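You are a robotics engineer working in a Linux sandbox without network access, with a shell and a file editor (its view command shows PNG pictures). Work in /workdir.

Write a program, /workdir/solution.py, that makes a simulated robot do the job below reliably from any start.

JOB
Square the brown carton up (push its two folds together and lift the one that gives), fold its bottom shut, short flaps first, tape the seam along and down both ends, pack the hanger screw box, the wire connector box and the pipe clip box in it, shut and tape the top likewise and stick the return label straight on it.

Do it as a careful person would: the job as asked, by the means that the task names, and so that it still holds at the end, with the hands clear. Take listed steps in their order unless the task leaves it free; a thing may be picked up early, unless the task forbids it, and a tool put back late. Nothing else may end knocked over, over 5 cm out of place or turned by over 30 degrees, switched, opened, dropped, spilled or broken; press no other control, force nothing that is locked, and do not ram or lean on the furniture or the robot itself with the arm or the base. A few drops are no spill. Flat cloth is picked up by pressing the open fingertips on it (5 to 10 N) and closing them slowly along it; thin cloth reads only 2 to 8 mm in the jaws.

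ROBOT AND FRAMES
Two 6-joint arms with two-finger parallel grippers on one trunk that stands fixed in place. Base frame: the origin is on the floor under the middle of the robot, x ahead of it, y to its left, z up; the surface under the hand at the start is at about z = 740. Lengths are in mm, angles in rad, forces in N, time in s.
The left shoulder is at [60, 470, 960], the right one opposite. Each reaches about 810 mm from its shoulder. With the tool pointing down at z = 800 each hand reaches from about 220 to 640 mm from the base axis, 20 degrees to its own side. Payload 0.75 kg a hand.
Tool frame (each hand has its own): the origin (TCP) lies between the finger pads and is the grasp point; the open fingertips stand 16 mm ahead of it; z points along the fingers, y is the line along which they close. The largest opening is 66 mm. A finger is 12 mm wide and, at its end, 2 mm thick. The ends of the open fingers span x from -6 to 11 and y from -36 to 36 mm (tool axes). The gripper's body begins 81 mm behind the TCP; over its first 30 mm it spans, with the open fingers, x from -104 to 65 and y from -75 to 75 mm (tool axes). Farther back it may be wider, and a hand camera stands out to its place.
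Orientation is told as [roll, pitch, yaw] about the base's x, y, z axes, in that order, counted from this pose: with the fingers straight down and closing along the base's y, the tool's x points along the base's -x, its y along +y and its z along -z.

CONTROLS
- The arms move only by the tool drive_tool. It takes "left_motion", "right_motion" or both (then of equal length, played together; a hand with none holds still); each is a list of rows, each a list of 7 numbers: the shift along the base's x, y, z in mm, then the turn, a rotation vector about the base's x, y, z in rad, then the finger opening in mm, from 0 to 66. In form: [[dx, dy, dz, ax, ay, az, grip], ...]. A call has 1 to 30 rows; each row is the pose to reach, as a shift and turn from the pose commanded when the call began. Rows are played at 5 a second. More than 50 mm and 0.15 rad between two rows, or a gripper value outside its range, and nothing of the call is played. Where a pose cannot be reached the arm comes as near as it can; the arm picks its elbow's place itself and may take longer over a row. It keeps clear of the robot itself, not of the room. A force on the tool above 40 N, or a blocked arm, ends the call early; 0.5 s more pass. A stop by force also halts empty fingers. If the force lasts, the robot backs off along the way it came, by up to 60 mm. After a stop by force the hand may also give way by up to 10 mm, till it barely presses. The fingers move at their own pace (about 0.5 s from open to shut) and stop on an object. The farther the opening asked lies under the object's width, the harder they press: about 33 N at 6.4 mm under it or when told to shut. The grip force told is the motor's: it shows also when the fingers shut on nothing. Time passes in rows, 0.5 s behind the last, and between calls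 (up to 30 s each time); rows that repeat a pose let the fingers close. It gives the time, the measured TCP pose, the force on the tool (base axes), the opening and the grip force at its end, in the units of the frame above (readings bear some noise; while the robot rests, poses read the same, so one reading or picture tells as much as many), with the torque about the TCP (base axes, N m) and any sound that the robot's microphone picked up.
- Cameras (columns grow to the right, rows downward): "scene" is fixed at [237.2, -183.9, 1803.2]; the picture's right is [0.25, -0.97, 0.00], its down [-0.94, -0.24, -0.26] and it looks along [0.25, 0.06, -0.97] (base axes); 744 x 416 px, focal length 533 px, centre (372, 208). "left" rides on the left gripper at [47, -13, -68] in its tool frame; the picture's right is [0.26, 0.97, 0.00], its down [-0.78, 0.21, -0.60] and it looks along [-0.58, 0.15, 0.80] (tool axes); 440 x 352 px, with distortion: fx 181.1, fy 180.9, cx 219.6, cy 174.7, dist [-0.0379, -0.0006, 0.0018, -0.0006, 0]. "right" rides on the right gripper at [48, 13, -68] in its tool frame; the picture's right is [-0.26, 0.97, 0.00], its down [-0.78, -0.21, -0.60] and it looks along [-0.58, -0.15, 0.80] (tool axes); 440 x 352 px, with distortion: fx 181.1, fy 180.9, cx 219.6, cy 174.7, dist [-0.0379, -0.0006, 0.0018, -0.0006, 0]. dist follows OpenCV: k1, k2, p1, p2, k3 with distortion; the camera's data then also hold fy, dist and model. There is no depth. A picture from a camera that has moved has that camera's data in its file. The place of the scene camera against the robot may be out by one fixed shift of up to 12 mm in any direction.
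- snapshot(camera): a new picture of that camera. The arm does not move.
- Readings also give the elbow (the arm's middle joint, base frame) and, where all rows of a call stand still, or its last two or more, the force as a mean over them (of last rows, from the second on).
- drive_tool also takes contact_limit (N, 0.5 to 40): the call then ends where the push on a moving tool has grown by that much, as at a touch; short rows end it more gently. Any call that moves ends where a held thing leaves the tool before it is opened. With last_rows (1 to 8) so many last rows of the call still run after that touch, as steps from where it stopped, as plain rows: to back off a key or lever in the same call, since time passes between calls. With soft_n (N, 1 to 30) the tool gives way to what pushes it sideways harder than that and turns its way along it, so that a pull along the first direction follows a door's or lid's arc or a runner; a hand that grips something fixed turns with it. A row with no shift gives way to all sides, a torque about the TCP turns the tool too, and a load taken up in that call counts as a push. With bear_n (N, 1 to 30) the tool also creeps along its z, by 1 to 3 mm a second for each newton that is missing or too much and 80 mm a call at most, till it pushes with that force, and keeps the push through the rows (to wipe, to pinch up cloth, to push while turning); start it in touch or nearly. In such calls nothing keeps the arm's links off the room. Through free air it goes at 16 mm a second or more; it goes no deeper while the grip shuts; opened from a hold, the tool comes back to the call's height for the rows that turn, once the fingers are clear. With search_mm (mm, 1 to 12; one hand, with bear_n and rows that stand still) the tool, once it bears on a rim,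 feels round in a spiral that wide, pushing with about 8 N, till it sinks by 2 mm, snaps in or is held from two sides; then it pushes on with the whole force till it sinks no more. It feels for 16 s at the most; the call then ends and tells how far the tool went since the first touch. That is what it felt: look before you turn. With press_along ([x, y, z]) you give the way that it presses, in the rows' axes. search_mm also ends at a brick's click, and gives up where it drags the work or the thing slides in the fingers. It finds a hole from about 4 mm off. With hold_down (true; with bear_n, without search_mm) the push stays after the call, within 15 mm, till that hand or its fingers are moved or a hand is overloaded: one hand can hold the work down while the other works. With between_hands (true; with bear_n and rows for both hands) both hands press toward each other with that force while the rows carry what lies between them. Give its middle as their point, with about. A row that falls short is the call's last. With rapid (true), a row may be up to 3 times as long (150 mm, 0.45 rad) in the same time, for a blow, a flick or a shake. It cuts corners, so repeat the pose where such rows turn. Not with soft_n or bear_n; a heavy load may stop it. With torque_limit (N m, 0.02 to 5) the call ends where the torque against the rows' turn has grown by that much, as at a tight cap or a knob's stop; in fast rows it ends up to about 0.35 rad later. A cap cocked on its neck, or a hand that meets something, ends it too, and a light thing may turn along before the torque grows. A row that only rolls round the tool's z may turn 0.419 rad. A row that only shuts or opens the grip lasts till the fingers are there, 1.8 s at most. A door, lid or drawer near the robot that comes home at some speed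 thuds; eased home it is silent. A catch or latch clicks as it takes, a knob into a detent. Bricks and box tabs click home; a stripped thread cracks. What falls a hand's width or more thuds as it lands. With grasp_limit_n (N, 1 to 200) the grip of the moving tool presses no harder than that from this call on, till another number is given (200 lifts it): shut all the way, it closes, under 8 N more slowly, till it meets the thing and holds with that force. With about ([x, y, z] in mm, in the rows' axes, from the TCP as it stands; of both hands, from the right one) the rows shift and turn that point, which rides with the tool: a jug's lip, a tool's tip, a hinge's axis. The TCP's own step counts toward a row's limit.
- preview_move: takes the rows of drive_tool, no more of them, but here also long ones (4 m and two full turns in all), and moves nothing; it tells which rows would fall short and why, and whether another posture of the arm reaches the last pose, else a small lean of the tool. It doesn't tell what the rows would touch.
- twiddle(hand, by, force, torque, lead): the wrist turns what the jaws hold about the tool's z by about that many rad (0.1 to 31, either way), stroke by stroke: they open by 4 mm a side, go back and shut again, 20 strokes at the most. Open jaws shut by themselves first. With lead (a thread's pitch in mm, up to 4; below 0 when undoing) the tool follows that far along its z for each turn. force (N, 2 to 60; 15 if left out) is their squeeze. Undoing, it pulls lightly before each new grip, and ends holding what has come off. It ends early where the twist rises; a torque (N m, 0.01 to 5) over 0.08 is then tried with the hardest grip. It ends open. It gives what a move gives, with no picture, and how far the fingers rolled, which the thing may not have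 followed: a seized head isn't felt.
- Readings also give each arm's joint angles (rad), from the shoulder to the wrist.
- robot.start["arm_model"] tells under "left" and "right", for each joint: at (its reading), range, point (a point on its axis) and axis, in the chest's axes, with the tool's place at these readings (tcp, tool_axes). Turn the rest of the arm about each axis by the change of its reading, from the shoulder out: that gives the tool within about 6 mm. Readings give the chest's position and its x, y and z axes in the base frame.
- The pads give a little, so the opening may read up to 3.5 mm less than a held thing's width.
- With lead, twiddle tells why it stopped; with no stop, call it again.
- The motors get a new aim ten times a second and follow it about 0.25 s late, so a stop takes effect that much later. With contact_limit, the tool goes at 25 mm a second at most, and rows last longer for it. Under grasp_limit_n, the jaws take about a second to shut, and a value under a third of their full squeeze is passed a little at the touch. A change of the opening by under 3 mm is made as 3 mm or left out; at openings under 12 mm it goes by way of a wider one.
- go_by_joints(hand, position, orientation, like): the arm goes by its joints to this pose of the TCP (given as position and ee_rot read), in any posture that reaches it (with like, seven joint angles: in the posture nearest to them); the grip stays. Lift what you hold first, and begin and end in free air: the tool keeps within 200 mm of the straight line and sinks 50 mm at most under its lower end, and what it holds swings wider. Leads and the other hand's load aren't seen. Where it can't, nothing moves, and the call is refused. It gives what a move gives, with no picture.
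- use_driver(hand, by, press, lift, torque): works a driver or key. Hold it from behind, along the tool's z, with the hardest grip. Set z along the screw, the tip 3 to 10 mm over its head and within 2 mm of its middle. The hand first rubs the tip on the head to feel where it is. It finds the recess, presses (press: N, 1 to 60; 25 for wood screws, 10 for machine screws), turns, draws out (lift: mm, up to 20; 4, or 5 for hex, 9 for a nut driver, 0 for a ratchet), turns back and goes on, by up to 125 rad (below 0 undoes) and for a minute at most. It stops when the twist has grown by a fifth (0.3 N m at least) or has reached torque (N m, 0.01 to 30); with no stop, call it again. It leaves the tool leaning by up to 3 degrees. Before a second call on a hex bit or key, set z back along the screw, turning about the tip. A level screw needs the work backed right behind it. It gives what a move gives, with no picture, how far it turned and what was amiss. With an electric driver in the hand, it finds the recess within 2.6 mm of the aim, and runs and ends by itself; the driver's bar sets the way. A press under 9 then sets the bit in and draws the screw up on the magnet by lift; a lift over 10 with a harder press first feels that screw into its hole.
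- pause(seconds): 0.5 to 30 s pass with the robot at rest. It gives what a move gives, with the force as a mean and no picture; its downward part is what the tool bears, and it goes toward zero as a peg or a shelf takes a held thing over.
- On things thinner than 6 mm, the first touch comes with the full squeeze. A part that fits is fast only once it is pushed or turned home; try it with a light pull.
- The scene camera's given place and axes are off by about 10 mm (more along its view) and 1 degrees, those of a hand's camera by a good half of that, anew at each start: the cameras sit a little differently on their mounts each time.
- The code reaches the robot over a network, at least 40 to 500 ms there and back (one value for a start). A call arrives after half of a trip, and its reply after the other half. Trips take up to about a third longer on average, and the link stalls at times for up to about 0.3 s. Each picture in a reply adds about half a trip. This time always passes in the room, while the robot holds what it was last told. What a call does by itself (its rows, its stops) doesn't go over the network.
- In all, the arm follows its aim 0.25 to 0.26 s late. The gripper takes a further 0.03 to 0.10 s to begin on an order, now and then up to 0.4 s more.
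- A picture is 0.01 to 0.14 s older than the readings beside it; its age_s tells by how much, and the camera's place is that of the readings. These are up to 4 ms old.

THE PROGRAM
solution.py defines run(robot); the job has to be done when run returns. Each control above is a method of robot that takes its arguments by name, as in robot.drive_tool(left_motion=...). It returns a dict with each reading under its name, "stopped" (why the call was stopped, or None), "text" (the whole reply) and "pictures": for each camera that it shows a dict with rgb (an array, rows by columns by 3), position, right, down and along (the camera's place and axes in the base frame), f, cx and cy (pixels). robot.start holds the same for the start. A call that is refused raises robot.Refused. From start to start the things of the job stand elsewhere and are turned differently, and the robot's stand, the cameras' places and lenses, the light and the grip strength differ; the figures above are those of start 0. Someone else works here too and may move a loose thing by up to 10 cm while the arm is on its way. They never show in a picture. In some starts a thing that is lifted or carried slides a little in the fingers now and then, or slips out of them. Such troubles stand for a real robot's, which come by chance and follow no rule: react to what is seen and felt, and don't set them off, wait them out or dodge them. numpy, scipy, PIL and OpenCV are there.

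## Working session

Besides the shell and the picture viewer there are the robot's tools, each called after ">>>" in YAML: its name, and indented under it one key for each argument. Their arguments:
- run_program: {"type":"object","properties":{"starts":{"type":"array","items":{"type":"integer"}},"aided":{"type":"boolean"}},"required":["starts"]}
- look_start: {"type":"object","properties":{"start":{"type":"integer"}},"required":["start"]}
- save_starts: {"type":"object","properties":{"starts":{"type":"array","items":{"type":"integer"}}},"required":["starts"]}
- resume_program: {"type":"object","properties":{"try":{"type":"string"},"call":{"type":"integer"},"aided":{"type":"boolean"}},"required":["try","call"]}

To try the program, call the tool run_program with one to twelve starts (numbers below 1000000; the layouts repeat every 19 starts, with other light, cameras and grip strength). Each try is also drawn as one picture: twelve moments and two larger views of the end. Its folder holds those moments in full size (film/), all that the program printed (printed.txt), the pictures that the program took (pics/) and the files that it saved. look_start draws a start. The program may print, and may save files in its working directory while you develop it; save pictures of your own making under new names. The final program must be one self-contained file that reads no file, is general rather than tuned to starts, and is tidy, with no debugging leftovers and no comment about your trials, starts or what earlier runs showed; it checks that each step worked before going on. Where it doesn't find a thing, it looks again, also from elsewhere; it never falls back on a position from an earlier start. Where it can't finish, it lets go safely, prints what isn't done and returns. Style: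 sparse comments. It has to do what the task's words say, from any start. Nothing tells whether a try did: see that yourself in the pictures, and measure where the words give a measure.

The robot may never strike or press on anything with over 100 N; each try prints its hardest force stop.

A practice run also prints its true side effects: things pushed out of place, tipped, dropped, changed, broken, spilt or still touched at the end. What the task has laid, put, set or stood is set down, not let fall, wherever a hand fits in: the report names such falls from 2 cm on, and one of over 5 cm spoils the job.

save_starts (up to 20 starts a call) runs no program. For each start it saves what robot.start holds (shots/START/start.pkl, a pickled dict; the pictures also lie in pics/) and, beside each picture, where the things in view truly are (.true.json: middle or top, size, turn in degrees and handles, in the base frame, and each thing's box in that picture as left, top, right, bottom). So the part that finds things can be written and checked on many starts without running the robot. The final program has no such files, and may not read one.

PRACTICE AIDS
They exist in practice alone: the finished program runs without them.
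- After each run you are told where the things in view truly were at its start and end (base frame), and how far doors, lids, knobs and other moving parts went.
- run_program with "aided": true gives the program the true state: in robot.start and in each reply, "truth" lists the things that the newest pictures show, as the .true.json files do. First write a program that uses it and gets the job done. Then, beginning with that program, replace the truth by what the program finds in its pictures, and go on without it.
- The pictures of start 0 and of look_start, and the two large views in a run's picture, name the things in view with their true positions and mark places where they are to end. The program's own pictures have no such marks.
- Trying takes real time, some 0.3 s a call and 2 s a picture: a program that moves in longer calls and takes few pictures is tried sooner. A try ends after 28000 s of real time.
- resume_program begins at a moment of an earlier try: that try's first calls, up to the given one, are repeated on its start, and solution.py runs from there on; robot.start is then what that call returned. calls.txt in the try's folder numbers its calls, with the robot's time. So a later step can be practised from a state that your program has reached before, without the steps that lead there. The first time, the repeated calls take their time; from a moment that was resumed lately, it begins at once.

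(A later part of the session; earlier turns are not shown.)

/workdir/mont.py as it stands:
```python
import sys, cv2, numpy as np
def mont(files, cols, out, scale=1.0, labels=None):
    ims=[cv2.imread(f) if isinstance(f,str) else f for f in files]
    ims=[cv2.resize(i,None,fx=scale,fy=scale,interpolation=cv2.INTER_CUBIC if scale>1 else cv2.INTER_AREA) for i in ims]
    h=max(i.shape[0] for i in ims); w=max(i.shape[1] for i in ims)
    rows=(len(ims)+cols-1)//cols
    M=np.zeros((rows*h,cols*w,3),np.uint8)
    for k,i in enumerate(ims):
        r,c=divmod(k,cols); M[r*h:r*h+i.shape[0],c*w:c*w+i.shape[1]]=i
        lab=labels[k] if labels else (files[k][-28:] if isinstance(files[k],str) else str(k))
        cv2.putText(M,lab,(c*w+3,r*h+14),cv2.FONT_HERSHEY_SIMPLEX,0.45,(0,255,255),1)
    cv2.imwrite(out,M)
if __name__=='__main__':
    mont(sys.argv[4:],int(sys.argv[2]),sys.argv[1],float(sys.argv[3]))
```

```bash
cd /workdir && cat src/d_steps.py
```

```text
# ---------------------------------------------------------------- the job

class Job(Eyes):
    def obstacles(self, *but):
        return [self.feeder, self.gun] + [box for name, box in self.boxes.items() if name not in but]

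    # ---- boxes

    def box_grasp(self, hand, name, packing=False, box=None):
        """The most upright reachable grasp across a box that keeps clear of the other things, or the one for packing."""
        box, others, best = box or self.boxes[name], self.obstacles(name), None
        tilts, leans, ahead = (0, 10, -10, 20, -20, 30, -30, 38, -38), (0, 6, -6, 12, -12), 0
        if packing:
            tilts, leans, ahead = [PACKING[name]['tilt']], [0], PACKING[name]['ahead']
            k = self.places['top']
            others.append(Thing(k.at(0, 15), k.az, (LENGTH + 8 + packing, WIDTH + 38 + packing, 190)))
        for half, tilt, lean in itertools.product((0, 180), tilts, leans):
            p = level(box.c + ahead * heading(box.az + half), TABLE + box.size[2] - GRIP_DEPTH)
            R = aim(box.az + half, tilt) @ turn(X, lean)
            if reaches(hand, p, R) and reaches(hand, p + 70 * Z, R):
                gap = hand_gap(p, R, others)
                cost = abs(tilt) + 3 * abs(lean) + 4 * abs(joints(hand, p, R)[5]) + 8 * max(0, 4 - gap)
                if (best is None or cost < best[0]) and (gap > 0 or not packing):
                    best = cost, (p, R)

    def pick_box(self, hand, name, packing=False):
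        """Lift a box; gives the height of the tool over its underside."""
        self.jaws[hand] = 66
        for _ in range(4):
            grasp = self.box_grasp(hand, name, packing)
            if grasp is None:
                return None
            p, R = grasp
            self.travel({hand: [within_reach(hand, p + 150 * Z, R), (p + 55 * Z, R)]})
            self.settle({hand: (p + 55 * Z, R)}, tries=1)
            box = self.boxes[name] = self.see_box(hand, name)
            grasp = self.box_grasp(hand, name, packing)
            if grasp is None or norm(grasp[0] - p) > 25 or norm(rotvec(grasp[1] @ R.T)) > .5:
                continue
            p, R = grasp
            self.go({hand: (p + 28 * Z + self.cmd[hand][0] - self.pose(hand)[0], R)}, step=20)
            self.settle({hand: (p + 28 * Z, R)}, 1.5)
            if not self.shift(hand, -28 * Z, step=10, contact_limit=18):
                self.shift(hand, 40 * Z)
                continue
            self.settle({hand: (p, R)}, 4, 1)
            self.grip(hand, 0, 20, 5)
            height = self.pose(hand)[0][2] - TABLE
            self.shift(hand, 70 * Z, step=20)
            if self.opening(hand) > box.size[1] - 9:
                return height
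            self.grip(hand, 66)
        raise Failed(f'the {name} could not be picked up')

    def put_box(self, hand, name, place):
        size = BOXES[name]
        R = self.cmd[hand][1]
        turns = [turn(Z, wrap(place.az - self.boxes[name].az + half)) @ R for half in (0, 180)]
        p = level(place.c, TABLE + size[2] - GRIP_DEPTH)
        R = min(turns, key=lambda R: 9 * (not reaches(hand, p + 70 * Z, R)) + abs(joints(hand, p, R)[5]))
        self.travel({hand: [within_reach(hand, level(self.cmd[hand][0], TABLE + 170), self.cmd[hand][1]), (p + 135 * Z, R)]})
        self.go({hand: (p + 20 * Z, R)}, step=25)
        self.settle({hand: (p + 14 * Z, R)}, 4, 1)
        self.shift(hand, (p[2] - 2 - self.pose(hand)[0][2]) * Z, step=7)
        self.grip(hand, 66)
        self.shift(hand, 110 * Z)
        self.boxes[name] = Thing(level(place.c, TABLE), place.az, size)

    def free_spot(self, name, cost, fits=lambda box: True):
        """The cheapest place for a box with room for the fingers round it."""
        edge, left_edge = self.edges
        spots = [Thing((x, y, TABLE), az, BOXES[name]) for x in np.arange(max(edge, 230) + 40, 640, 15)
                 for y in np.arange(left_edge - 42, -150, -15) for az in (0, 90)]
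        best = None
        for score, box in sorted(((cost(box), box) for box in spots), key=lambda pair: pair[0]):
            if best and score > best[0]:
                break
            rim = box.outline()
            if rim[:, 0].min() > edge + 12 and rim[:, 1].max() < left_edge - 12:
                fingers = np.array([box.at(e, f) for e in (-25, 25) for f in (-48, 48)])
                score += 4 * max(0, 20 - min(t.distance(np.r_[rim, fingers]).min() for t in self.obstacles(name))) ** 2
                if best is None or score < best[0]:
                    score += 600 * (not fits(box))
                if best is None or score < best[0]:
                    best = score, box
        return best[1]

    def work_gap(self, box):
        points = outlines([box])
        return min(zone_gaps(k.c[None], k.az, STAGES[stage]['free'], points)[0] for stage, k in self.places.items())

    def clear_table(self):
        """Stand the boxes to the left of where the carton will be worked on."""
        self.places = {stage: plan_place(stage, [self.feeder, self.gun], self.edges, self.carton) for stage in STAGES}

        def parking(box):
            return max(0, 45 - self.work_gap(box)) ** 2 + .3 * norm(box.c[:2] - (470, 330)) + .2 * box.az

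        def handover(box):
            return max(norm(box.c[:2] - SHOULDER[h][:2]) for h in HANDS) + .2 * (90 - box.az)

        for name in sorted(BOXES, key=lambda name: -self.boxes[name].c[1]):
            box = self.boxes[name]
            if self.work_gap(box) > 30 and self.box_grasp('left', name, 40):
                continue
            if not self.pick_box('left', name):
                self.home('left')
                if not self.pick_box('right', name):
                    raise Failed(f'the {name} is out of reach')
                self.put_box('right', name, self.free_spot(name, handover))
                self.home('right')
                if not self.pick_box('left', name):
                    raise Failed(f'the {name} is out of reach')
            self.put_box('left', name, self.free_spot(name, parking, lambda box: self.box_grasp('left', name, 50, box)))
        self.home('left')

    # ---- squaring

    def drag_flat(self):
        """Slide the flat carton to where both hands reach its folds."""
        for _ in range(4):
            k, _ = self.see_lying()
            goal = plan_place('square', self.obstacles(), self.edges, k)
            way = level(goal.c - k.c, 0)
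            if norm(way) < 22:
                return
            self.jaws['right'] = 66
            spot = level(k.at(-85, -20), TABLE + 12)
            R = aim(azimuth(spot + way / 2 - SHOULDER['right']), 15)
            self.travel({'right': [tip_at(spot + 130 * Z, R), tip_at(spot + 15 * Z, R)]})
            self.press('right', 5)
            p = self.pose('right')[0]
            bend = X * way[0] if way[0] < 0 else Y * way[1]
            self.go({'right': [(p + bend, R), (p + way, R)]}, step=20, bear_n=7, press_along=[0, 0, -1])
            self.shift('right', level(p + way - self.pose('right')[0], 0), step=15, bear_n=5, press_along=[0, 0, -1])
            self.shift('right', 120 * Z)
            self.sync('right')
            self.home('right')

    def square(self):
        """Push the folds together and lift the right one."""
        k = self.carton
        self.jaws.update(left=0, right=66)
        stop = tip_at(level(k.at(LENGTH / 2 + 22), TABLE), aim(k.az + 180, 45, -90))
        fold = tip_at(level(k.at(-LENGTH / 2 - WIDTH - 22), TABLE), aim(k.az, 42))
        goals = {'left': stop, 'right': fold}
        self.travel({h: [(p + 150 * Z, R), (p + 30 * Z, R)] for h, (p, R) in goals.items()})
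        self.settle({h: (p + 15 * Z, R) for h, (p, R) in goals.items()}, 4)
        self.press('left', 6)
        self.press('right', 3)
        self.shift('right', 60 * k.e + 5 * Z, step=6, bear_n=1, press_along=[0, 0, -1])
        self.press('right', 10, k.e, tries=7)
        for _ in range(3):
            self.shift('right', 20 * Z, step=10, bear_n=10, press_along=list(k.e))
        tip = self.tip('right')
        start = np.degrees(np.arcsin(np.clip((tip[2] - TABLE - 4) / (WIDTH + 6), 0, 1)))
        self.hinge = level(tip + (WIDTH + 6) * cos(start) * k.e, TABLE + 4)
        self.swing_wall([(a, 7) for a in np.linspace(start, 92, 6)[1:]])
        self.go({'left': (self.cmd['left'][0] + 90 * k.e + 120 * Z, self.cmd['left'][1])})
        self.sync('left')
        self.swing_wall([(93, 13), (106, 13), (117, 11), (127, 9), (134, 8)])
        self.wait(4)
        self.swing_wall([(118, 7), (102, 6), (87, 3)])
        self.shift('right', 90 * Z, step=12)
        self.sync('right')
        self.home()

    def swing_wall(self, stations):
        k = self.carton
        for a, force in stations:
            spoke = -cos(a) * k.e + sin(a) * Z
            radius = (self.tip('right') - self.hinge)
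            radius = norm(vec(radius @ k.e, radius[2]))
            R = aim(k.az, np.interp(a, (20, 90), (42, 20)))
            self.go({'right': tip_at(self.hinge + np.clip(radius, 155, 180) * spoke, R)}, step=12, bear_n=force,
                    press_along=list(-spoke))

    # ---- carrying

    def carry(self, hold, goal, roll):
        """Take the carton between the shut fingertips at hold and set that point down at goal, rolled about its length."""
        top = max(hold.c[2], goal.c[2]) + (15 if not roll else 85)
        middle = level((hold.c + goal.c) / 2 - 15 * X, top)
        lift = [(hold.c + 25 * Z, hold.az, 0)]
        over = [(level(hold.c, top), hold.az, 0)]
        over += [(middle, (hold.az + goal.az) / 2, t) for t in np.linspace(0, 1, 2 + int(abs(roll) // 45))]
        down = [(level(goal.c, top), goal.az, 1), (goal.c + 32 * Z, goal.az, 1), (goal.c + 18 * Z, goal.az, 1)]

        def grasp(h, base, c, az, t, gap=0):
            R = aim(az + 90 + 90 * SIDE[h], np.interp(c[2], (815, 845), (72, 90)), base - SIDE[h] * roll * t)
            return tip_at(c + SIDE[h] * (LENGTH / 2 + CARD + gap) * heading(az), R)

        def strain(h, base):
            poses = [grasp(h, base, *s) for s in [(hold.c, hold.az, 0)] + over + [(goal.c, goal.az, 1)]]
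            q = np.array([joints(h, *pose)[5] for pose in poses])
            gap = min(hand_gap(*pose, self.obstacles() + [TOP]) for pose in poses)
            return abs(q).max() + abs(np.diff(q)).max() + .1 * max(0, 35 - gap)

        def span():
            return norm(self.tip('left') - self.tip('right'))

        def squeeze(ways, force=10, **options):
            self.go(ways, bear_n=force, between_hands=True, **options)
            return abs(span() - LENGTH - 10) < 22

        base = {h: min(range(0, 360, 15), key=lambda b: strain(h, b)) for h in HANDS}
        log('base', base)
        self.jaws.update(left=0, right=0)
        first = {h: grasp(h, base[h], hold.c - 5 * Z, hold.az, 0, 24) for h in HANDS}
        self.travel({h: [grasp(h, base[h], hold.c + 150 * Z, hold.az, 0, 60), grasp(h, base[h], hold.c + 30 * Z, hold.az, 0, 35)]
                     for h in HANDS})
        self.go(first, step=15)
        self.settle(first, 4, 3)
        self.go({h: (self.cmd[h][0] - SIDE[h] * 20 * hold.e, self.cmd[h][1]) for h in HANDS}, step=6)
        for _ in range(4):
            before = span()
            squeeze(dict(self.cmd), rest=7)
            if before - span() < 2:
                break
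        log('span', span(), [hold.local(self.tip(h)) for h in HANDS])
        for h in HANDS:
            self.cmd[h] = grasp(h, base[h], hold.c, hold.az, 0)[0], self.cmd[h][1]
        held = all(squeeze({h: [grasp(h, base[h], *s) for s in leg] for h in HANDS}, step=step)
                   for leg, step in ((lift, 5), (over, 18), (down, 18)))
        if held:
            along = 8 - np.mean([goal.local(self.tip(h))[0] for h in HANDS])
            drop = np.mean([self.tip(h)[2] for h in HANDS]) - goal.c[2] + 6
            squeeze({h: [(self.cmd[h][0] + along * goal.e - t * drop * Z, self.cmd[h][1]) for t in (.3, 1)] for h in HANDS}, 8, step=6)
            squeeze(dict(self.cmd), 3, rest=3)
        log('goal', goal.c, goal.az, held)
        for h in HANDS[::-1]:
            self.shift(h, SIDE[h] * 50 * goal.e, step=10)
            self.sync(h)
        self.go({h: (self.cmd[h][0] + SIDE[h] * 20 * goal.e + 160 * Z, self.cmd[h][1]) for h in HANDS})
        self.home()

    def stand_up(self):
        k, angle = self.see_lying()
        hold = Thing(k.at(-WIDTH / 2 * cos(angle), 0, WIDTH / 2), k.az)
        goal = plan_place('bottom', self.obstacles(), self.edges, k)
        self.carry(hold, Thing(level(goal.c, ON_FLAPS), goal.az), 90)

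    def turn_over(self):
        k, _ = self.see_standing(ON_FLAPS)
        goal = plan_place('top', self.obstacles(), self.edges, k)
        self.carry(Thing(k.at(z=-18), k.az), Thing(level(goal.c, ON_BOTTOM + 18), goal.az), 180)

    # ---- flaps

    def fold_short(self, height):
        """Fold both short flaps far in, as they spring back; one that lands on the boxes stays under the right hand."""
        k, angles = self.see_standing(height)
        packed = height == ON_BOTTOM
        self.jaws.update(left=56, right=0 if packed else 56)

        def at(h, a):
            if packed and h == 'right':
                R = turn(k.e, 6) @ aim(k.az, np.interp(a, (20, 80), (27, 14)), 180)
                return tip_at(flap_point(k, h, np.interp(a, (40, 96), (60, 66)), min(a, 96), 18, 4), R)
            R = aim(k.az + 90 + 90 * SIDE[h], np.interp(a, (85, 160), (27, -3)), 180)
            return tip_at(flap_point(k, h, np.interp(a, (60, 135), (62, 48)), a, 5 * packed, 4), R)

        first = {h: at(h, angles[h] - 25) for h in HANDS}
        self.travel({h: (p + SIDE[h] * 45 * k.e + 30 * Z, R) for h, (p, R) in first.items()})
        self.go(first)
        self.settle(first, 3)
        self.track({h: [at(h, a) for a in (-8, 0, 8, 16, 26, 38, 52, 68, 84, 102, 120, 138, 155, 168)] for h in HANDS}, step=6)
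        self.report('deep')
        if packed:
            self.sync('right')
            self.press('right', 18, hold_down=True)
        self.wait(2)
        done = HANDS[:1] if packed else HANDS
        self.go({h: [at(h, 130), at(h, 95), at(h, 70), (at(h, 70)[0] + 70 * Z + SIDE[h] * 50 * k.e, at(h, 70)[1])] for h in done}, step=14)
        self.sync(*done)
        self.home(*done)

    def pinch_flap(self, hand, flap, angle, along, R):
        """Anchor the carton by a standing flap."""
        self.jaws[hand] = 66
        p = tip_at(flap_point(self.carton, flap, 62, angle, along, 0), R)[0]
        self.travel({hand: (p + 70 * Z, R)})
        self.land(hand, p, R)
        self.grip(hand, 0)
        self.press(hand, 8, tries=1, hold_down=True)

    def swing_flap(self, flap, start, along=68):
        """Push a long flap near its edge until it is seen to lean well, then press it down."""
        k = self.carton
        inward = k.f if flap == 'front' else -k.f
        R = aim(k.az + (180 if flap == 'front' else 192), 45)
        hinge = flap_point(k, flap, 0, 0, along, 0)
        outside = np.interp(start, (-40, -15, 0), (90, 62, 28))
        p = tip_at(hinge - outside * inward + np.interp(start, (-40, -15, 0), (52, 62, 68)) * Z, R)[0]
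        self.travel({'left': within_reach('left', p + 65 * Z, R)})
        self.land('left', p, R)
        angle = start
        for _ in range(10):
            tip = self.tip('left') - hinge
            if tip @ inward > 12:
                angle = self.see_standing(k.c[2])[1][flap]
            if angle > 46:
                break
            lag = self.cmd['left'][0][2] - self.pose('left')[0][2]
            drop = np.clip(4 + 64 * cos(max(angle + 18, 0)) - tip[2], max(-14, -14 - lag), 6)
            self.shift('left', np.clip(np.interp(angle, (20, 45), (24, 12)), 0, 24) * inward + drop * Z, step=6)
        else:
            raise Failed(f'the {flap} flap would not fold')
        log('  swung', tip @ inward, tip[2], angle)
        self.shift('left', 64 * (1 - sin(angle)) * inward - tip[2] * Z + (68 - along) * k.e, step=6)
        self.press('left', 13, hold_down=True)

    def fold_long(self, height):
        """The stiffer right arm holds the carton, the left one folds and then stays across the seam."""
        k, angles = self.see_standing(height)
        self.jaws['left'] = 0
        if height == ON_FLAPS:
            side, last, roll = 1, 'front', 0
            self.pinch_flap('right', 'front', angles['front'], 10, aim(k.az, 28))
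            self.swing_flap('back', angles['back'])
            self.sync('right')
            self.grip('right', 66)
        else:
            side, last, roll = -1, 'back', 180
            self.swing_flap('front', angles['front'], 15)
            self.sync('right')
        k = self.report('first'); assert job_ok(self)
        self.shift('right', 60 * Z, step=20)
        self.jaws['right'] = 36
        k, _ = self.see_standing(height)
        p, R = tip_at(k.at(8, 46 * side, 56), aim(k.az, 26, roll))
        self.go({'right': within_reach('right', p + (115 if side > 0 else 70) * Z, R)}, step=25)
        self.land('right', p + 12 * Z, R)
        self.press('right', 14, hold_down=True)
        self.sync('left')
        self.shift('left', 130 * Z + 20 * k.e)
        self.swing_flap(last, angles[last])
        self.report('last')
        k, _ = self.see_standing(height)
        self.sync('left')
        self.jaws['left'] = 66
        self.shift('left', level(k.at(68, 8 * side) - self.tip('left'), 14), step=15, rest=3)
        for _ in range(3):
            across = k.local(self.tip('left'))[1]
            if abs(across) > 5:
                self.shift('left', -across * k.f, step=10)
        self.press('left', 10, hold_down=True)
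        self.sync('right')
        self.shift('right', 100 * Z - 60 * k.e, step=15)
        self.home('right')
        self.report('straddled')
        log(k.local(self.tip('left')))

    # ---- packing

    def spread_flap(self):
        """Bend the far flap outward, so that it lets the hand in."""
        k, angles = self.see_standing(ON_BOTTOM)
        self.jaws['left'] = 0
        self.pinch_flap('right', 'front', angles['front'], 10, aim(k.az, 28))

        def at(a):
            return tip_at(flap_point(k, 'back', 54, a, 55, -5), aim(k.az + 180 + np.interp(a, (-60, 0), (22, 5)), 35))

        p, R = at(25)
        self.travel({'left': [(p + 80 * Z + 60 * k.e, R), (p + 60 * Z, R)]})
        self.land('left', p, R)
        self.track({'left': [at(a) for a in (5, -12, -28, -42, -52, -60)]}, step=7)
        self.report('spread')
        self.wait(5)
        self.go({'left': [at(-35), (at(-35)[0] + 110 * Z + 60 * k.e, at(-35)[1])]}, step=20)
        self.sync('right')
        self.grip('right', 66)
        self.shift('right', 80 * Z, step=20)
        self.home()

    def pack_box(self, name):
        plan = PACKING[name]
        k, _ = self.see_standing(ON_BOTTOM)
        self.places['top'] = k
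        height = self.pick_box('left', name, 10)
        R = aim(k.az + 180, plan['tilt'])
        floor = TABLE + 2 * CARD + plan['on'] + height

        def at(e, f, z):
            return within_reach('left', level(k.at(e - plan['ahead'], f), z), R)

        e, top = plan['e'] + plan['slide'], ON_BOTTOM + 200
        self.travel({'left': [within_reach('left', level(self.cmd['left'][0], top + 30), self.cmd['left'][1]),
                              at(e / 2 + 110, 18, top + 30), at(e / 2, 18, top)]})
        stations = [(e / 2, 18, top - 100), (e / 2, 11, floor + 65), (e, 4, floor + 50), (e, 4, floor + 12)]
        for station in stations + [(plan['e'], 4, floor + 10)] * (plan['slide'] > 0):
            self.shift('left', at(*station)[0] - self.pose('left')[0], step=20)
            log('   at', k.local(self.pose('left')[0]), k.local(at(*station)[0]))
        self.shift('left', (floor - 3 - self.pose('left')[0][2]) * Z, step=7)
        self.snap('scene')
        self.grip('left', 66)
        self.go({'left': [at(e / 2, 10, floor + 75), at(e / 2, 18, top)]}, step=22)
        del self.boxes[name]
        self.home('left')

    def pack(self):
        for name in PACKING:
            self.mark(name)
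            for _ in range(4):
                try:
                    self.pack_box(name)
                    break
                except Failed:
                    self.grip('left', 66)
                    self.shift('left', 80 * Z)
                    self.home('left')

    # ---- taping

    def take_gun(self):
        """Lift the gun by its handle and let it swing down under the fingertips."""
        self.jaws['right'] = 56
        gun = self.see_gun()
        p, R = gun.at(-100, 17, 42), aim(gun.az, 0)
        self.travel({'right': (p + 110 * Z, R)})
        self.land('right', p, R)
        self.grip('right', 0)
        self.go({'right': [(p + a * gun.e + b * Z, R) for a, b in ((20, 100), (70, 200), (50, 320))]}, step=20)
        self.go({'right': (level(p + 30 * gun.e, TABLE + 360), aim(gun.az, LEAN['right'] + 3))})
        self.let_hang('right')

    def let_hang(self, hand):
        """Ease the grip so that the gun hangs plumb, which tells where its roller is."""
        self.grip(hand, 0, 10, 8)
        self.grip(hand, 0, 200, 5)
        down = unit(self.pose(hand)[1].T @ -Z * (1, 0, 1))
        self.nose = TIP * Z + LEVER[hand] * down + 31 * SIDE[hand] * Y

    def gun_pose(self, hand, place, slope):
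        """Tool pose for a place (along, across, up) of the roller; along and the handle point to the hand's side."""
        k = self.carton
        R = turn(k.f, SIDE[hand] * (slope - 90)) @ aim(k.az - 90, np.degrees(np.arctan2(self.nose[0], self.nose[2] - TIP)))
        return within_reach(hand, k.at(SIDE[hand] * place[0], *place[1:]) - R @ self.nose, R)

    def roller(self, hand):
        p, R = self.pose(hand)
        return self.carton.local(p + R @ self.nose) * (SIDE[hand], 1, 1)

    def lay_strip(self, hand):
        """From the middle of the seam to the hand's own end and down that wall."""
        off = np.zeros(3)

        def roll(*stations, step=8):
            self.sounds.clear()
            self.go({hand: [self.gun_pose(hand, off + (along, 0, up), slope) for along, up, slope in stations]}, step=step)
            self.gst((stations[-1], self.sounds), hand)
            return 'rip' in ' '.join(self.sounds)

        def hover(along, up, slope):
            for _ in range(3):
                p, R = self.pose(hand)
                self.nose += R.T @ level(self.see_roller(p + R @ self.nose) - p - R @ self.nose, 0) * (1, 0, 1)
                miss = (along, 0, up) - self.roller(hand)
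                if abs(miss[1]) < 5 and norm(miss) < 10:
                    break
                off[:] = (self.carton.local(self.cmd[hand][0] + self.cmd[hand][1] @ self.nose) * (SIDE[hand], 1, 1)
                          - self.roller(hand))
                roll((along, up, slope), step=14)
            log('off', off, self.nose)

        roll((120, 160, 45), (-12, 150, 18), step=28)
        hover(-12, 100, 18)
        for up in range(60, 15, -10):
            if roll((-12, up, 18)):
                break
        up -= 12
        for along, slope in (-12, 18), (50, 18), (112, 14):
            roll((along, up, slope), step=10)
            off[1] -= .5 * self.roller(hand)[1]
        roll((152, up, 9), step=5)
        for along in 135, 126, 117:
            roll((along, up, 8))
            off[1] -= .7 * self.roller(hand)[1]
        roll((114, up - 30, 8), step=5)
        roll((108, up - 20, 30), (96, up, 60), step=14)
        roll((190, 70, 65), (245, 140, 70), step=20)

    def pass_gun(self, giver, taker):
        """Hand the hanging gun over above the carton."""
        tips = {h: vec(270, -110, self.carton.c[2] + 105 + LEVER[h]) for h in HANDS}
        R = {'left': aim(-90, 80), 'right': aim(90, LEAN['right'] + 3)}
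        back = R[taker][:, 2] * -1
        self.jaws[taker] = 66
        self.travel({giver: tip_at(tips[giver] + 30 * Z, R[giver]),
                     taker: tip_at(tips[taker] + 60 * back + SIDE[taker] * 130 * Y, R[taker])})
        self.settle({giver: tip_at(tips[giver], R[giver])}, 5)
        self.let_hang(giver)
        goal = self.tip(giver) + tips[taker] - tips[giver] - SIDE[taker] * (12 if taker == 'left' else 6) * Y
        self.shift(taker, goal + 50 * back - self.tip(taker), step=20)
        self.settle({taker: tip_at(goal + 45 * back, R[taker])}, 2.5)
        self.snap(taker)
        self.shift(taker, goal - self.tip(taker), step=10)
        self.settle({taker: tip_at(goal, R[taker])}, 3)
        self.grip(taker, 0)
        self.gpose(taker)
        self.grip(giver, 66)
        self.shift(giver, -50 * R[giver][:, 2] + SIDE[giver] * 90 * Y, step=20)
        self.gpose(taker)

    def hold_carton(self, hand):
        k = self.carton
        self.jaws[hand] = 66
        p, R = tip_at(k.at(SIDE[hand] * 85, 0, 56), aim(k.az + 90 + 90 * SIDE[hand], 45))
        self.travel({hand: (p + 80 * Z + SIDE[hand] * 30 * k.e, R)})
        self.land(hand, p + 14 * Z, R)
        self.press(hand, 12, hold_down=True)

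    def let_go(self, hand):
        self.sync(hand)
        self.shift(hand, 90 * Z + SIDE[hand] * 90 * self.carton.e)

    def put_gun_back(self):
        """Set the gun's head down and lower its handle toward the robot."""
        gun = self.gun
        head, radius = gun.at(-100, 17, 29) + 245 * gun.e, 245
        self.let_hang('right')

        def at(slope, lean):
            return within_reach('right', *tip_at(head + radius * (sin(slope) * Z - cos(slope) * gun.e), aim(gun.az, lean)))

        p, R = at(66, 55)
        self.travel({'right': [(level(p, self.cmd['right'][0][2]), aim(gun.az, 28)), (p + 90 * Z, R)]})
        self.gpose('right')
        self.go({'right': (p + 15 * Z, R)}, step=10)
        self.gpose('right')
        self.grip('right', 0, 15, 4)
        self.go({'right': [at(52, 35), at(38, 15), at(24, 0), at(10, 0)]}, step=14)
        self.gpose('right')
        self.shift('right', at(0, 0)[0] - 3 * Z - self.pose('right')[0], step=6)
        self.gpose('right')
        self.grip('right', 56)
        self.shift('right', 120 * Z)
        self.gpose('right')

    def tape(self):
        self.take_gun()
        self.gpose('right')
        self.report('held')
        self.see_standing(self.carton.c[2])
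        self.go({'right': self.gun_pose('right', (330, 0, 60), 75)})
        self.mark('strip1')
        self.lay_strip('right')
        self.mark('pass1')
        self.tape2()

    def tape2(self):
        self.let_go('left')
        self.pass_gun('right', 'left')
        self.travel({'left': tip_at(vec(320, 220, self.carton.c[2] + 105 + LEVER['left']), aim(0, LEAN['left']))})
        self.let_hang('left')
        self.gpose('left')
        self.mark('strip2')
        self.tape3()

    def tape3(self):
        self.see_standing(self.carton.c[2])
        self.hold_carton('right')
        self.lay_strip('left')
        self.mark('pass2')
        self.tape4()

    def tape4(self):
        self.let_go('right')
        self.pass_gun('left', 'right')
        self.home('left')
        self.mark('back')
        self.put_gun_back()
        self.home('right')

    def shut(self, height):
        self.fold_short(height)
        self.mark('long')
        self.fold_long(height)


LEAN, LEVER = {'left': 11, 'right': 25}, {'left': 199, 'right': 241}
GRIP_DEPTH = 6
PACKING = {'wire connector box': dict(e=-55, slide=0, on=0, tilt=13, ahead=-22),
           'pipe clip box': dict(e=8, slide=34, on=0, tilt=8, ahead=0),
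           'hanger screw box': dict(e=-45, slide=0, on=40, tilt=13, ahead=-13)}
```

```bash
cd /workdir && cat dev.py aided.py cfg.py lg.sh lk.py last.sh
```

```text
"""Harness: logging, truth, saving and resuming. Not part of the final program."""
import sys, os, glob, pickle, json, time, traceback, types
import numpy as np
np.set_printoptions(precision=1, suppress=True, linewidth=220)
def source(): return '\n\n'.join(open(f).read() for f in sorted(glob.glob('/workdir/src/[a-z]_*.py')))
def load():
    m=types.ModuleType('sol'); sys.modules['sol']=m
    for f in sorted(glob.glob('/workdir/src/[a-z]_*.py')): exec(compile(open(f).read(),f,'exec'),m.__dict__)
    return m
def key(r): return '%.1f_%.0f_%.0f'%(r['clock'],r['left_position'][0],r['right_position'][0])
def run(robot):
    S=load(); cfg={}
    exec(compile(open('/workdir/cfg.py').read(),'cfg','exec'),S.__dict__)
    logf=open('log.txt','a'); t0=time.time()
    def log(*a): print(*[np.round(x,1) if isinstance(x,(float,np.ndarray)) else x for x in a],file=logf,flush=True)
    S.log=log; S.print=log
    I=lambda v:'('+','.join('%.0f'%x for x in v)+')'
    S.I=I
    class Dev(S.Aided if hasattr(S,'Aided') else S.Job):
        n=0; npic=0; verbose=True
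        def call(s,control,**a):
            before={h:s.pose(h) for h in S.HANDS}
            t1=time.time(); c1=s.read['clock']; r=super().call(control,**a); s.n+=1; print(control,len(a.get('left_motion',a.get('right_motion',[]))),'bear_n' in a,round(s.read['clock']-c1,2),round(time.time()-t1,2),file=open('times.txt','a'))
            if 'truth' in r and control=='snapshot':
                s.seen=[t['name'].replace('brown carton ','') for t in r['truth']]
                s.truth={**s.truth,**dict(zip(s.seen,r['truth']))}
            if control=='snapshot':
                s.npic+=1; c=a['camera']; who=[f.name for f in traceback.extract_stack() if f.filename.startswith('/workdir/src') or f.filename=='cfg']
                pic={k:v for k,v in r['pictures'][c].items() if k!='rgb'}
                import cv2; os.makedirs('p',exist_ok=True); cv2.imwrite(f'p/{s.n:04d}_{c}.png',r['pictures'][c]['rgb'][...,::-1])
                pickle.dump(dict(pic=pic,truth=r.get('truth'),who=who,pose={h:s.pose(h) for h in S.HANDS},jaws=dict(s.jaws),step=s.stepname),open(f'p/{s.n:04d}_{c}.pkl','wb'))
            if control=='drive_tool':
                ex={k:v for k,v in r.items() if k not in ('clock','stopped','text','pictures','truth','chest position','chest axes') and not k.startswith(('left_','right_')) and 'joints allow' not in k and 'stop' not in k}
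                txt=''
                for h in S.HANDS:
                    if h+'_motion' in a:
                        want=s.cmd[h][0]+np.array(a[h+'_motion'][-1][:3])
                        txt+=f" {h[0].upper()}{I(s.pose(h)[0])} lag{I(want-s.pose(h)[0])} F{I(s.force(h))} g{s.opening(h):.0f}"
                opt=''.join(f' {k[:4]}{v}' for k,v in a.items() if k in('bear_n','contact_limit'))
                bad=(' !!'+r['stopped'][:70] if r['stopped'] else '')+(' '+str(ex)[:150] if ex else '')
                print(f'#{s.n}{txt}{opt}{bad}',file=logf,flush=True)
            return r
    if robot.start['clock']>0:
        want=[float(x) for x in key(robot.start).split('_')]
        fs=sorted([f for f in glob.glob('/workdir/runs/*/st_*.pkl') if np.allclose([float(x) for x in f[:-4].split('_')[-3:]],want,atol=np.array([1.5,12,12]))],key=os.path.getmtime)
        if not fs: raise SystemExit('no state '+key(robot.start))
        job=Dev.__new__(Dev); job.__dict__.update(pickle.load(open(fs[-1],'rb'))); job.robot=robot; job.read=robot.start; job.__dict__.setdefault('unsure',set(S.HANDS))
    else:
        job=Dev(robot); job.truth={t['name'].replace('brown carton ',''):t for t in robot.start.get('truth',[])}; job.seen=list(job.truth); job.stepname=''
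    def mark(name):
        job.stepname=name
        pickle.dump({k:v for k,v in job.__dict__.items() if k not in('robot','mark')},open(f'st_{job.n}_{key(job.read)}.pkl','wb'))
        log(f'== {name} @call {job.n} pics {job.npic} clock {job.read["clock"]:.0f} real {time.time()-t0:.0f}')
    job.mark=mark
    try: S.main(job)
    except Exception: log(traceback.format_exc()[-900:])
    mark('end')
EDGES={(630,-71):(298,336),(615,89):(280,438),(582,50):(234,452),(615,-61):(282,328),(587,-34):(270,242),(620,80):(300,464),(526,-130):(188,302),(558,-148):(220,248),(531,-9):(330,370),(559,75):(290,404),(576,27):(280,330),(652,81):(342,428),(570,-20):(294,340),(605,19):(302,388),(509,-2):(276,388),(641,-62):(274,338),(520,-20):(214,326)}
class Aided(Job):
    def tbox(s,n): t=s.truth[n]; return Thing(level(t['centre'],TABLE),t['yaw'],BOXES[n])
    def survey(s):
        s.home(); s.snap('scene'); s.snap('right'); T=s.truth
        l=T['return label']; a=l['yaw']+90
        s.label=Thing(l['centre'],a); s.feeder=Thing(level(l['centre'],TABLE)+14*heading(a),a,(145,118,75))
        g=T['red tape gun']; s.gun=Thing(level(g['centre'],TABLE),g['yaw'],GUN)
        s.edges=EDGES[min(EDGES,key=lambda k:norm(vec(*k)-l['centre'][:2]))]
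        s.boxes={n:s.tbox(n) for n in BOXES}; s.tlying()
    def see_gun(s): return s.gun
    def gst(s,tag,hand):
        if not getattr(s,'watch',1): return
        s.snap('scene'); k=s.carton; t=s.truth['red tape gun']; txt=''
        if 'red tape gun' in s.seen:
            c=vec(*t['centre']); h=vec(*t['handles'][0]); a=unit(c-h); p,R=s.pose(hand); w=unit(np.cross(a,-SIDE[hand]*R[:,1])); u=turn(w,-10.3)@a; v=np.cross(w,u)
            txt=f"true {I(k.local(h+230*u-31*v)*(SIDE[hand],1,1))} slope {np.degrees(np.arctan2(-u[2],-SIDE[hand]*u@k.e)):.0f} grasp {I(np.stack([u,v,w])@(p-h))}"
        kk=s.tstand(s.height)[0]
        log('  ',str(tag).replace('np.float64',''),'est',I(s.roller(hand)),txt,'g',s.opening(hand),'carton',I(k.local(kk.c)) if 'inside' in s.seen else '?',round(kk.az-k.az))
    def gpose(s,hand):
        if not getattr(s,'watch',1): return
        s.snap(hand); t=s.truth['red tape gun']; p,R=s.pose(hand); c=vec(*t['centre']); h=vec(*t['handles'][0])
        a=unit(c-h); w=unit(np.cross(a,-SIDE[hand]*R[:,1])); u=turn(w,-10.3)@a; v=np.cross(w,u)
        log('   gun',hand,'red tape gun' in s.seen,'lean %.0f'%np.degrees(np.arctan2(u@R[:,0],u@R[:,2])),'tips in gun',I(np.stack([u,v,w])@(s.tip(hand)-h)),'u',np.round(u,2).tolist(),'g',s.opening(hand),'c',I(c),t['yaw'])
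    def see_roller(s,guess):
        s.snap('scene'); t=s.truth['red tape gun']; hand=min(HANDS,key=lambda h:abs(s.opening(h)-22))
        c=vec(*t['centre']); h=vec(*t['handles'][0]); a=unit(c-h); p,R=s.pose(hand); w=unit(np.cross(a,-SIDE[hand]*R[:,1])); u=turn(w,-10.3)@a; v=np.cross(w,u)
        return h+230*u-31*v
    def see_box(s,h,n): s.snap(h); return s.tbox(n)
    def tlying(s):
        T=s.truth; t=T['inside']; s.carton=Thing(level(t['top'],TABLE+4)+45*heading(t['yaw']+90),t['yaw']+180)
        w=[T[k]['now'] if k!='back wall' else 180-T[k]['now'] for k in ('left wall','right wall','back wall') if k in s.seen]
        log('  lying',I(s.carton.c),s.carton.az,w); return s.carton,(w or [0])[0]
    def see_lying(s): s.snap('scene'); return s.tlying()
    def tstand(s,height):
        T=s.truth; t=T['inside']; k=Thing(level(t['top'],height),wrap(t['yaw']-90,180)+90)
        if 'inside' not in s.seen:
            up='bottom' if height>850 else 'top'
            for n,d in (('front',87),('back',87)):
                m=f'{n} {up} flap'
                if m in s.seen and 'axis' in T[m]:
                    az=wrap(azimuth(T[m]['axis'])-90,180)+90; pv=vec(*T[m]['pivot']); f=heading(az-90); k=Thing(level(pv-np.sign((pv-k.c)@f)*d*f,height),az); break
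        up='bottom' if height>850 else 'top'; ang={}
        for n in ('left','right','front','back'):
            m=f'{n} {up} flap'
            if m in s.seen:
                d=k.local(vec(*T[m]['pivot'])); ang[('left' if d[0]>0 else 'right') if n in('left','right') else ('back' if d[1]>0 else 'front')]=T[m]['now']
        return k,ang
    def see_standing(s,height):
        s.snap('scene'); s.height=height; k,ang=s.tstand(height); log('  standing',I(k.c),k.az,ang,s.truth['inside']['top'][2],s.shear())
        s.carton=k; s.angs={**getattr(s,'angs',{}),height:{**dict.fromkeys(('left','right','front','back'),0),**getattr(s,'angs',{}).get(height,{}),**ang}}; return k,s.angs[height]
    def report(s,tag,cam='scene'):
        s.snap(cam); k,ang=s.tstand(s.height); log('  ',tag,I(k.c) if 'inside' in s.seen else '?',k.az,ang,s.truth['inside']['top'][2],s.shear()); return k
    def shear(s): T=s.truth; return [T[k]['now'] if k!='back wall' else 180-T[k]['now'] for k in ('left wall','right wall','back wall') if k in s.seen][:1]
def steps(job,*names):
    for n in names:
        n=n if isinstance(n,tuple) else (n,)
        job.mark(n[0]); getattr(job,n[0])(*n[1:])
CAMT={'left':(vec(47,-13,-68),np.array([[.26,.97,0],[-.78,.21,-.6],[-.58,.15,.8]]).T),'right':(vec(48,13,-68),np.array([[-.26,.97,0],[-.78,-.21,-.6],[-.58,-.15,.8]]).T)}
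def campose(h,eye,at,up=Z):
    o,C=CAMT[h]; u,_,vt=np.linalg.svd(C); C=u@vt
    z=unit(at-eye); y=unit(up-z*(up@z)); R=np.stack([np.cross(y,z),y,z],1)@C.T
    return eye-R@o,R
def job_ok(s): a=s.tstand(s.height)[1]; return max(a.get('front',90),a.get('back',0))>80
exec(open('/workdir/aided.py').read())
def lab(job,tag,cam='right'):
    job.snap(cam); t=job.truth['return label']; log('  ',tag,'return label' in job.seen,{k:v for k,v in t.items() if k not in('box','name')},'tip',I(job.tip('left')),job.opening('left'),job.sounds); job.sounds.clear()
def main(job):
    job.survey(); steps(job,'clear_table'); job.mark('label'); L=job.label
    R=min((aim(L.az,74,r) for r in (90,-90)),key=lambda R:abs(joints('left',*tip_at(L.at(-42),R))[5])); log(R.round(2).tolist(),np.round(joints('left',*tip_at(L.at(-42),R)),2).tolist())
    job.jaws['left']=30
    job.travel({'left':[tip_at(L.at(-90,0,120),R),tip_at(L.at(-80,0,10),R)],'right':campose('right',L.at(-70,230,70),L.at(-60,0,30))})
    job.settle({'left':tip_at(L.at(-75),R)},2,3); lab(job,'before'); job.snap('left')
    job.shift('left',L.at(-39)-job.tip('left'),step=8); job.settle({'left':tip_at(L.at(-39),R)},2,2); lab(job,'in'); job.snap('left')
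    job.grip('left',0); lab(job,'shut')
    job.shift('left',-40*L.e+20*Z,step=8); lab(job,'drawn')
    job.shift('left',-40*L.e+60*Z,step=8); lab(job,'up'); job.snap('left'); job.snap('scene')
#!/bin/bash
# lg.sh [from-pattern] [q]: compact log of the last run; q hides plain moves
f=$(./last.sh)/log.txt
if [ -n "$2" ]; then sed -n "/${1:-.}/,\$p" $f | grep -v '^#' --line-buffered | cut -c1-220; sed -n "/${1:-.}/,\$p" $f | grep '^#.*\(!!\|{\)' | cut -c1-200 | head -20; else sed -n "/${1:-.}/,\$p" $f | cut -c1-220; fi
import sys,glob,cv2,os
from mont import mont
# lk.py cols scale filter [run] [crop x0,y0,x1,y1]; hand pictures are turned upright
runs=sorted(glob.glob('/workdir/runs/*'),key=lambda s:int(os.path.basename(s).split('_')[0]))
run=runs[-1] if len(sys.argv)<5 or sys.argv[4]=='-' else glob.glob(f'/workdir/runs/{sys.argv[4]}*')[0]
fs=sorted(glob.glob(run+'/p/*.png')); flt=sys.argv[3] if len(sys.argv)>3 else ''
if flt.startswith('film'): fs=sorted(glob.glob(run+'/film/*.png')); flt=flt[4:]
if ':' in flt:
    c,sl=flt.split('/') if '/' in flt else ('',flt)
    fs=[f for f in fs if c in os.path.basename(f)][slice(*[int(x) if x else None for x in sl.split(':')])]
else: fs=[f for f in fs if any(k in os.path.basename(f) for k in flt.split(','))]
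ims=[cv2.imread(f) for f in fs]
ims=[i[::-1,::-1].copy() if 'left' in f or 'right' in f else i for i,f in zip(ims,fs)]
if len(sys.argv)>5: a,b,c,d=map(int,sys.argv[5].split(',')); ims=[i[b:d,a:c] if i.shape[1]>500 else i for i in ims]
mont(ims,int(sys.argv[1]),'/workdir/v/a.png',float(sys.argv[2]),[os.path.basename(f) for f in fs]); print(run,len(fs))
#!/bin/bash
ls -d /workdir/runs/* | sort -V | tail -1
```

```bash
cd /workdir && ./lg.sh label q | tail -20; python3 lk.py 3 1 -7: 096
```

```text
== label @call 35 pics 4 clock 58 real 63
[[-0.24, 0.27, 0.93], [0.97, 0.07, 0.23], [-0.0, 0.96, -0.28]] [-0.95, 1.09, 1.08, 1.54, 1.11, -0.54]
   before True {'centre': [615.0, 89.0, 815.0], 'size': [76.0, 114.0, 0.0], 'yaw': -76.0, 'tilt': 0, 'foot_top_z': [814.0, 816.0]} tip (541,69,815) 30.0 []
   in True {'centre': [615.0, 89.0, 815.0], 'size': [76.0, 114.0, 0.0], 'yaw': -76.0, 'tilt': 0, 'foot_top_z': [814.0, 816.0]} tip (578,80,816) 30.0 []
   shut True {'centre': [616.0, 89.0, 820.0], 'size': [76.0, 114.0, 0.0], 'yaw': -76.0, 'tilt': 0, 'foot_top_z': [815.0, 825.0]} tip (579,80,817) 0.0 []
   drawn True {'centre': [578.0, 81.0, 823.0], 'size': [76.0, 114.0, 0.0], 'yaw': -76.0, 'tilt': 7, 'foot_top_z': [815.0, 832.0]} tip (541,72,823) 0.0 []
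   up True {'centre': [535.0, 68.0, 867.0], 'size': [76.0, 114.0, 0.0], 'yaw': -76.0, 'tilt': 31, 'foot_top_z': [840.0, 893.0]} tip (503,60,885) 0.0 []
== end @call 50 pics 13 clock 74 real 86
/workdir/runs/096_start1 7
```

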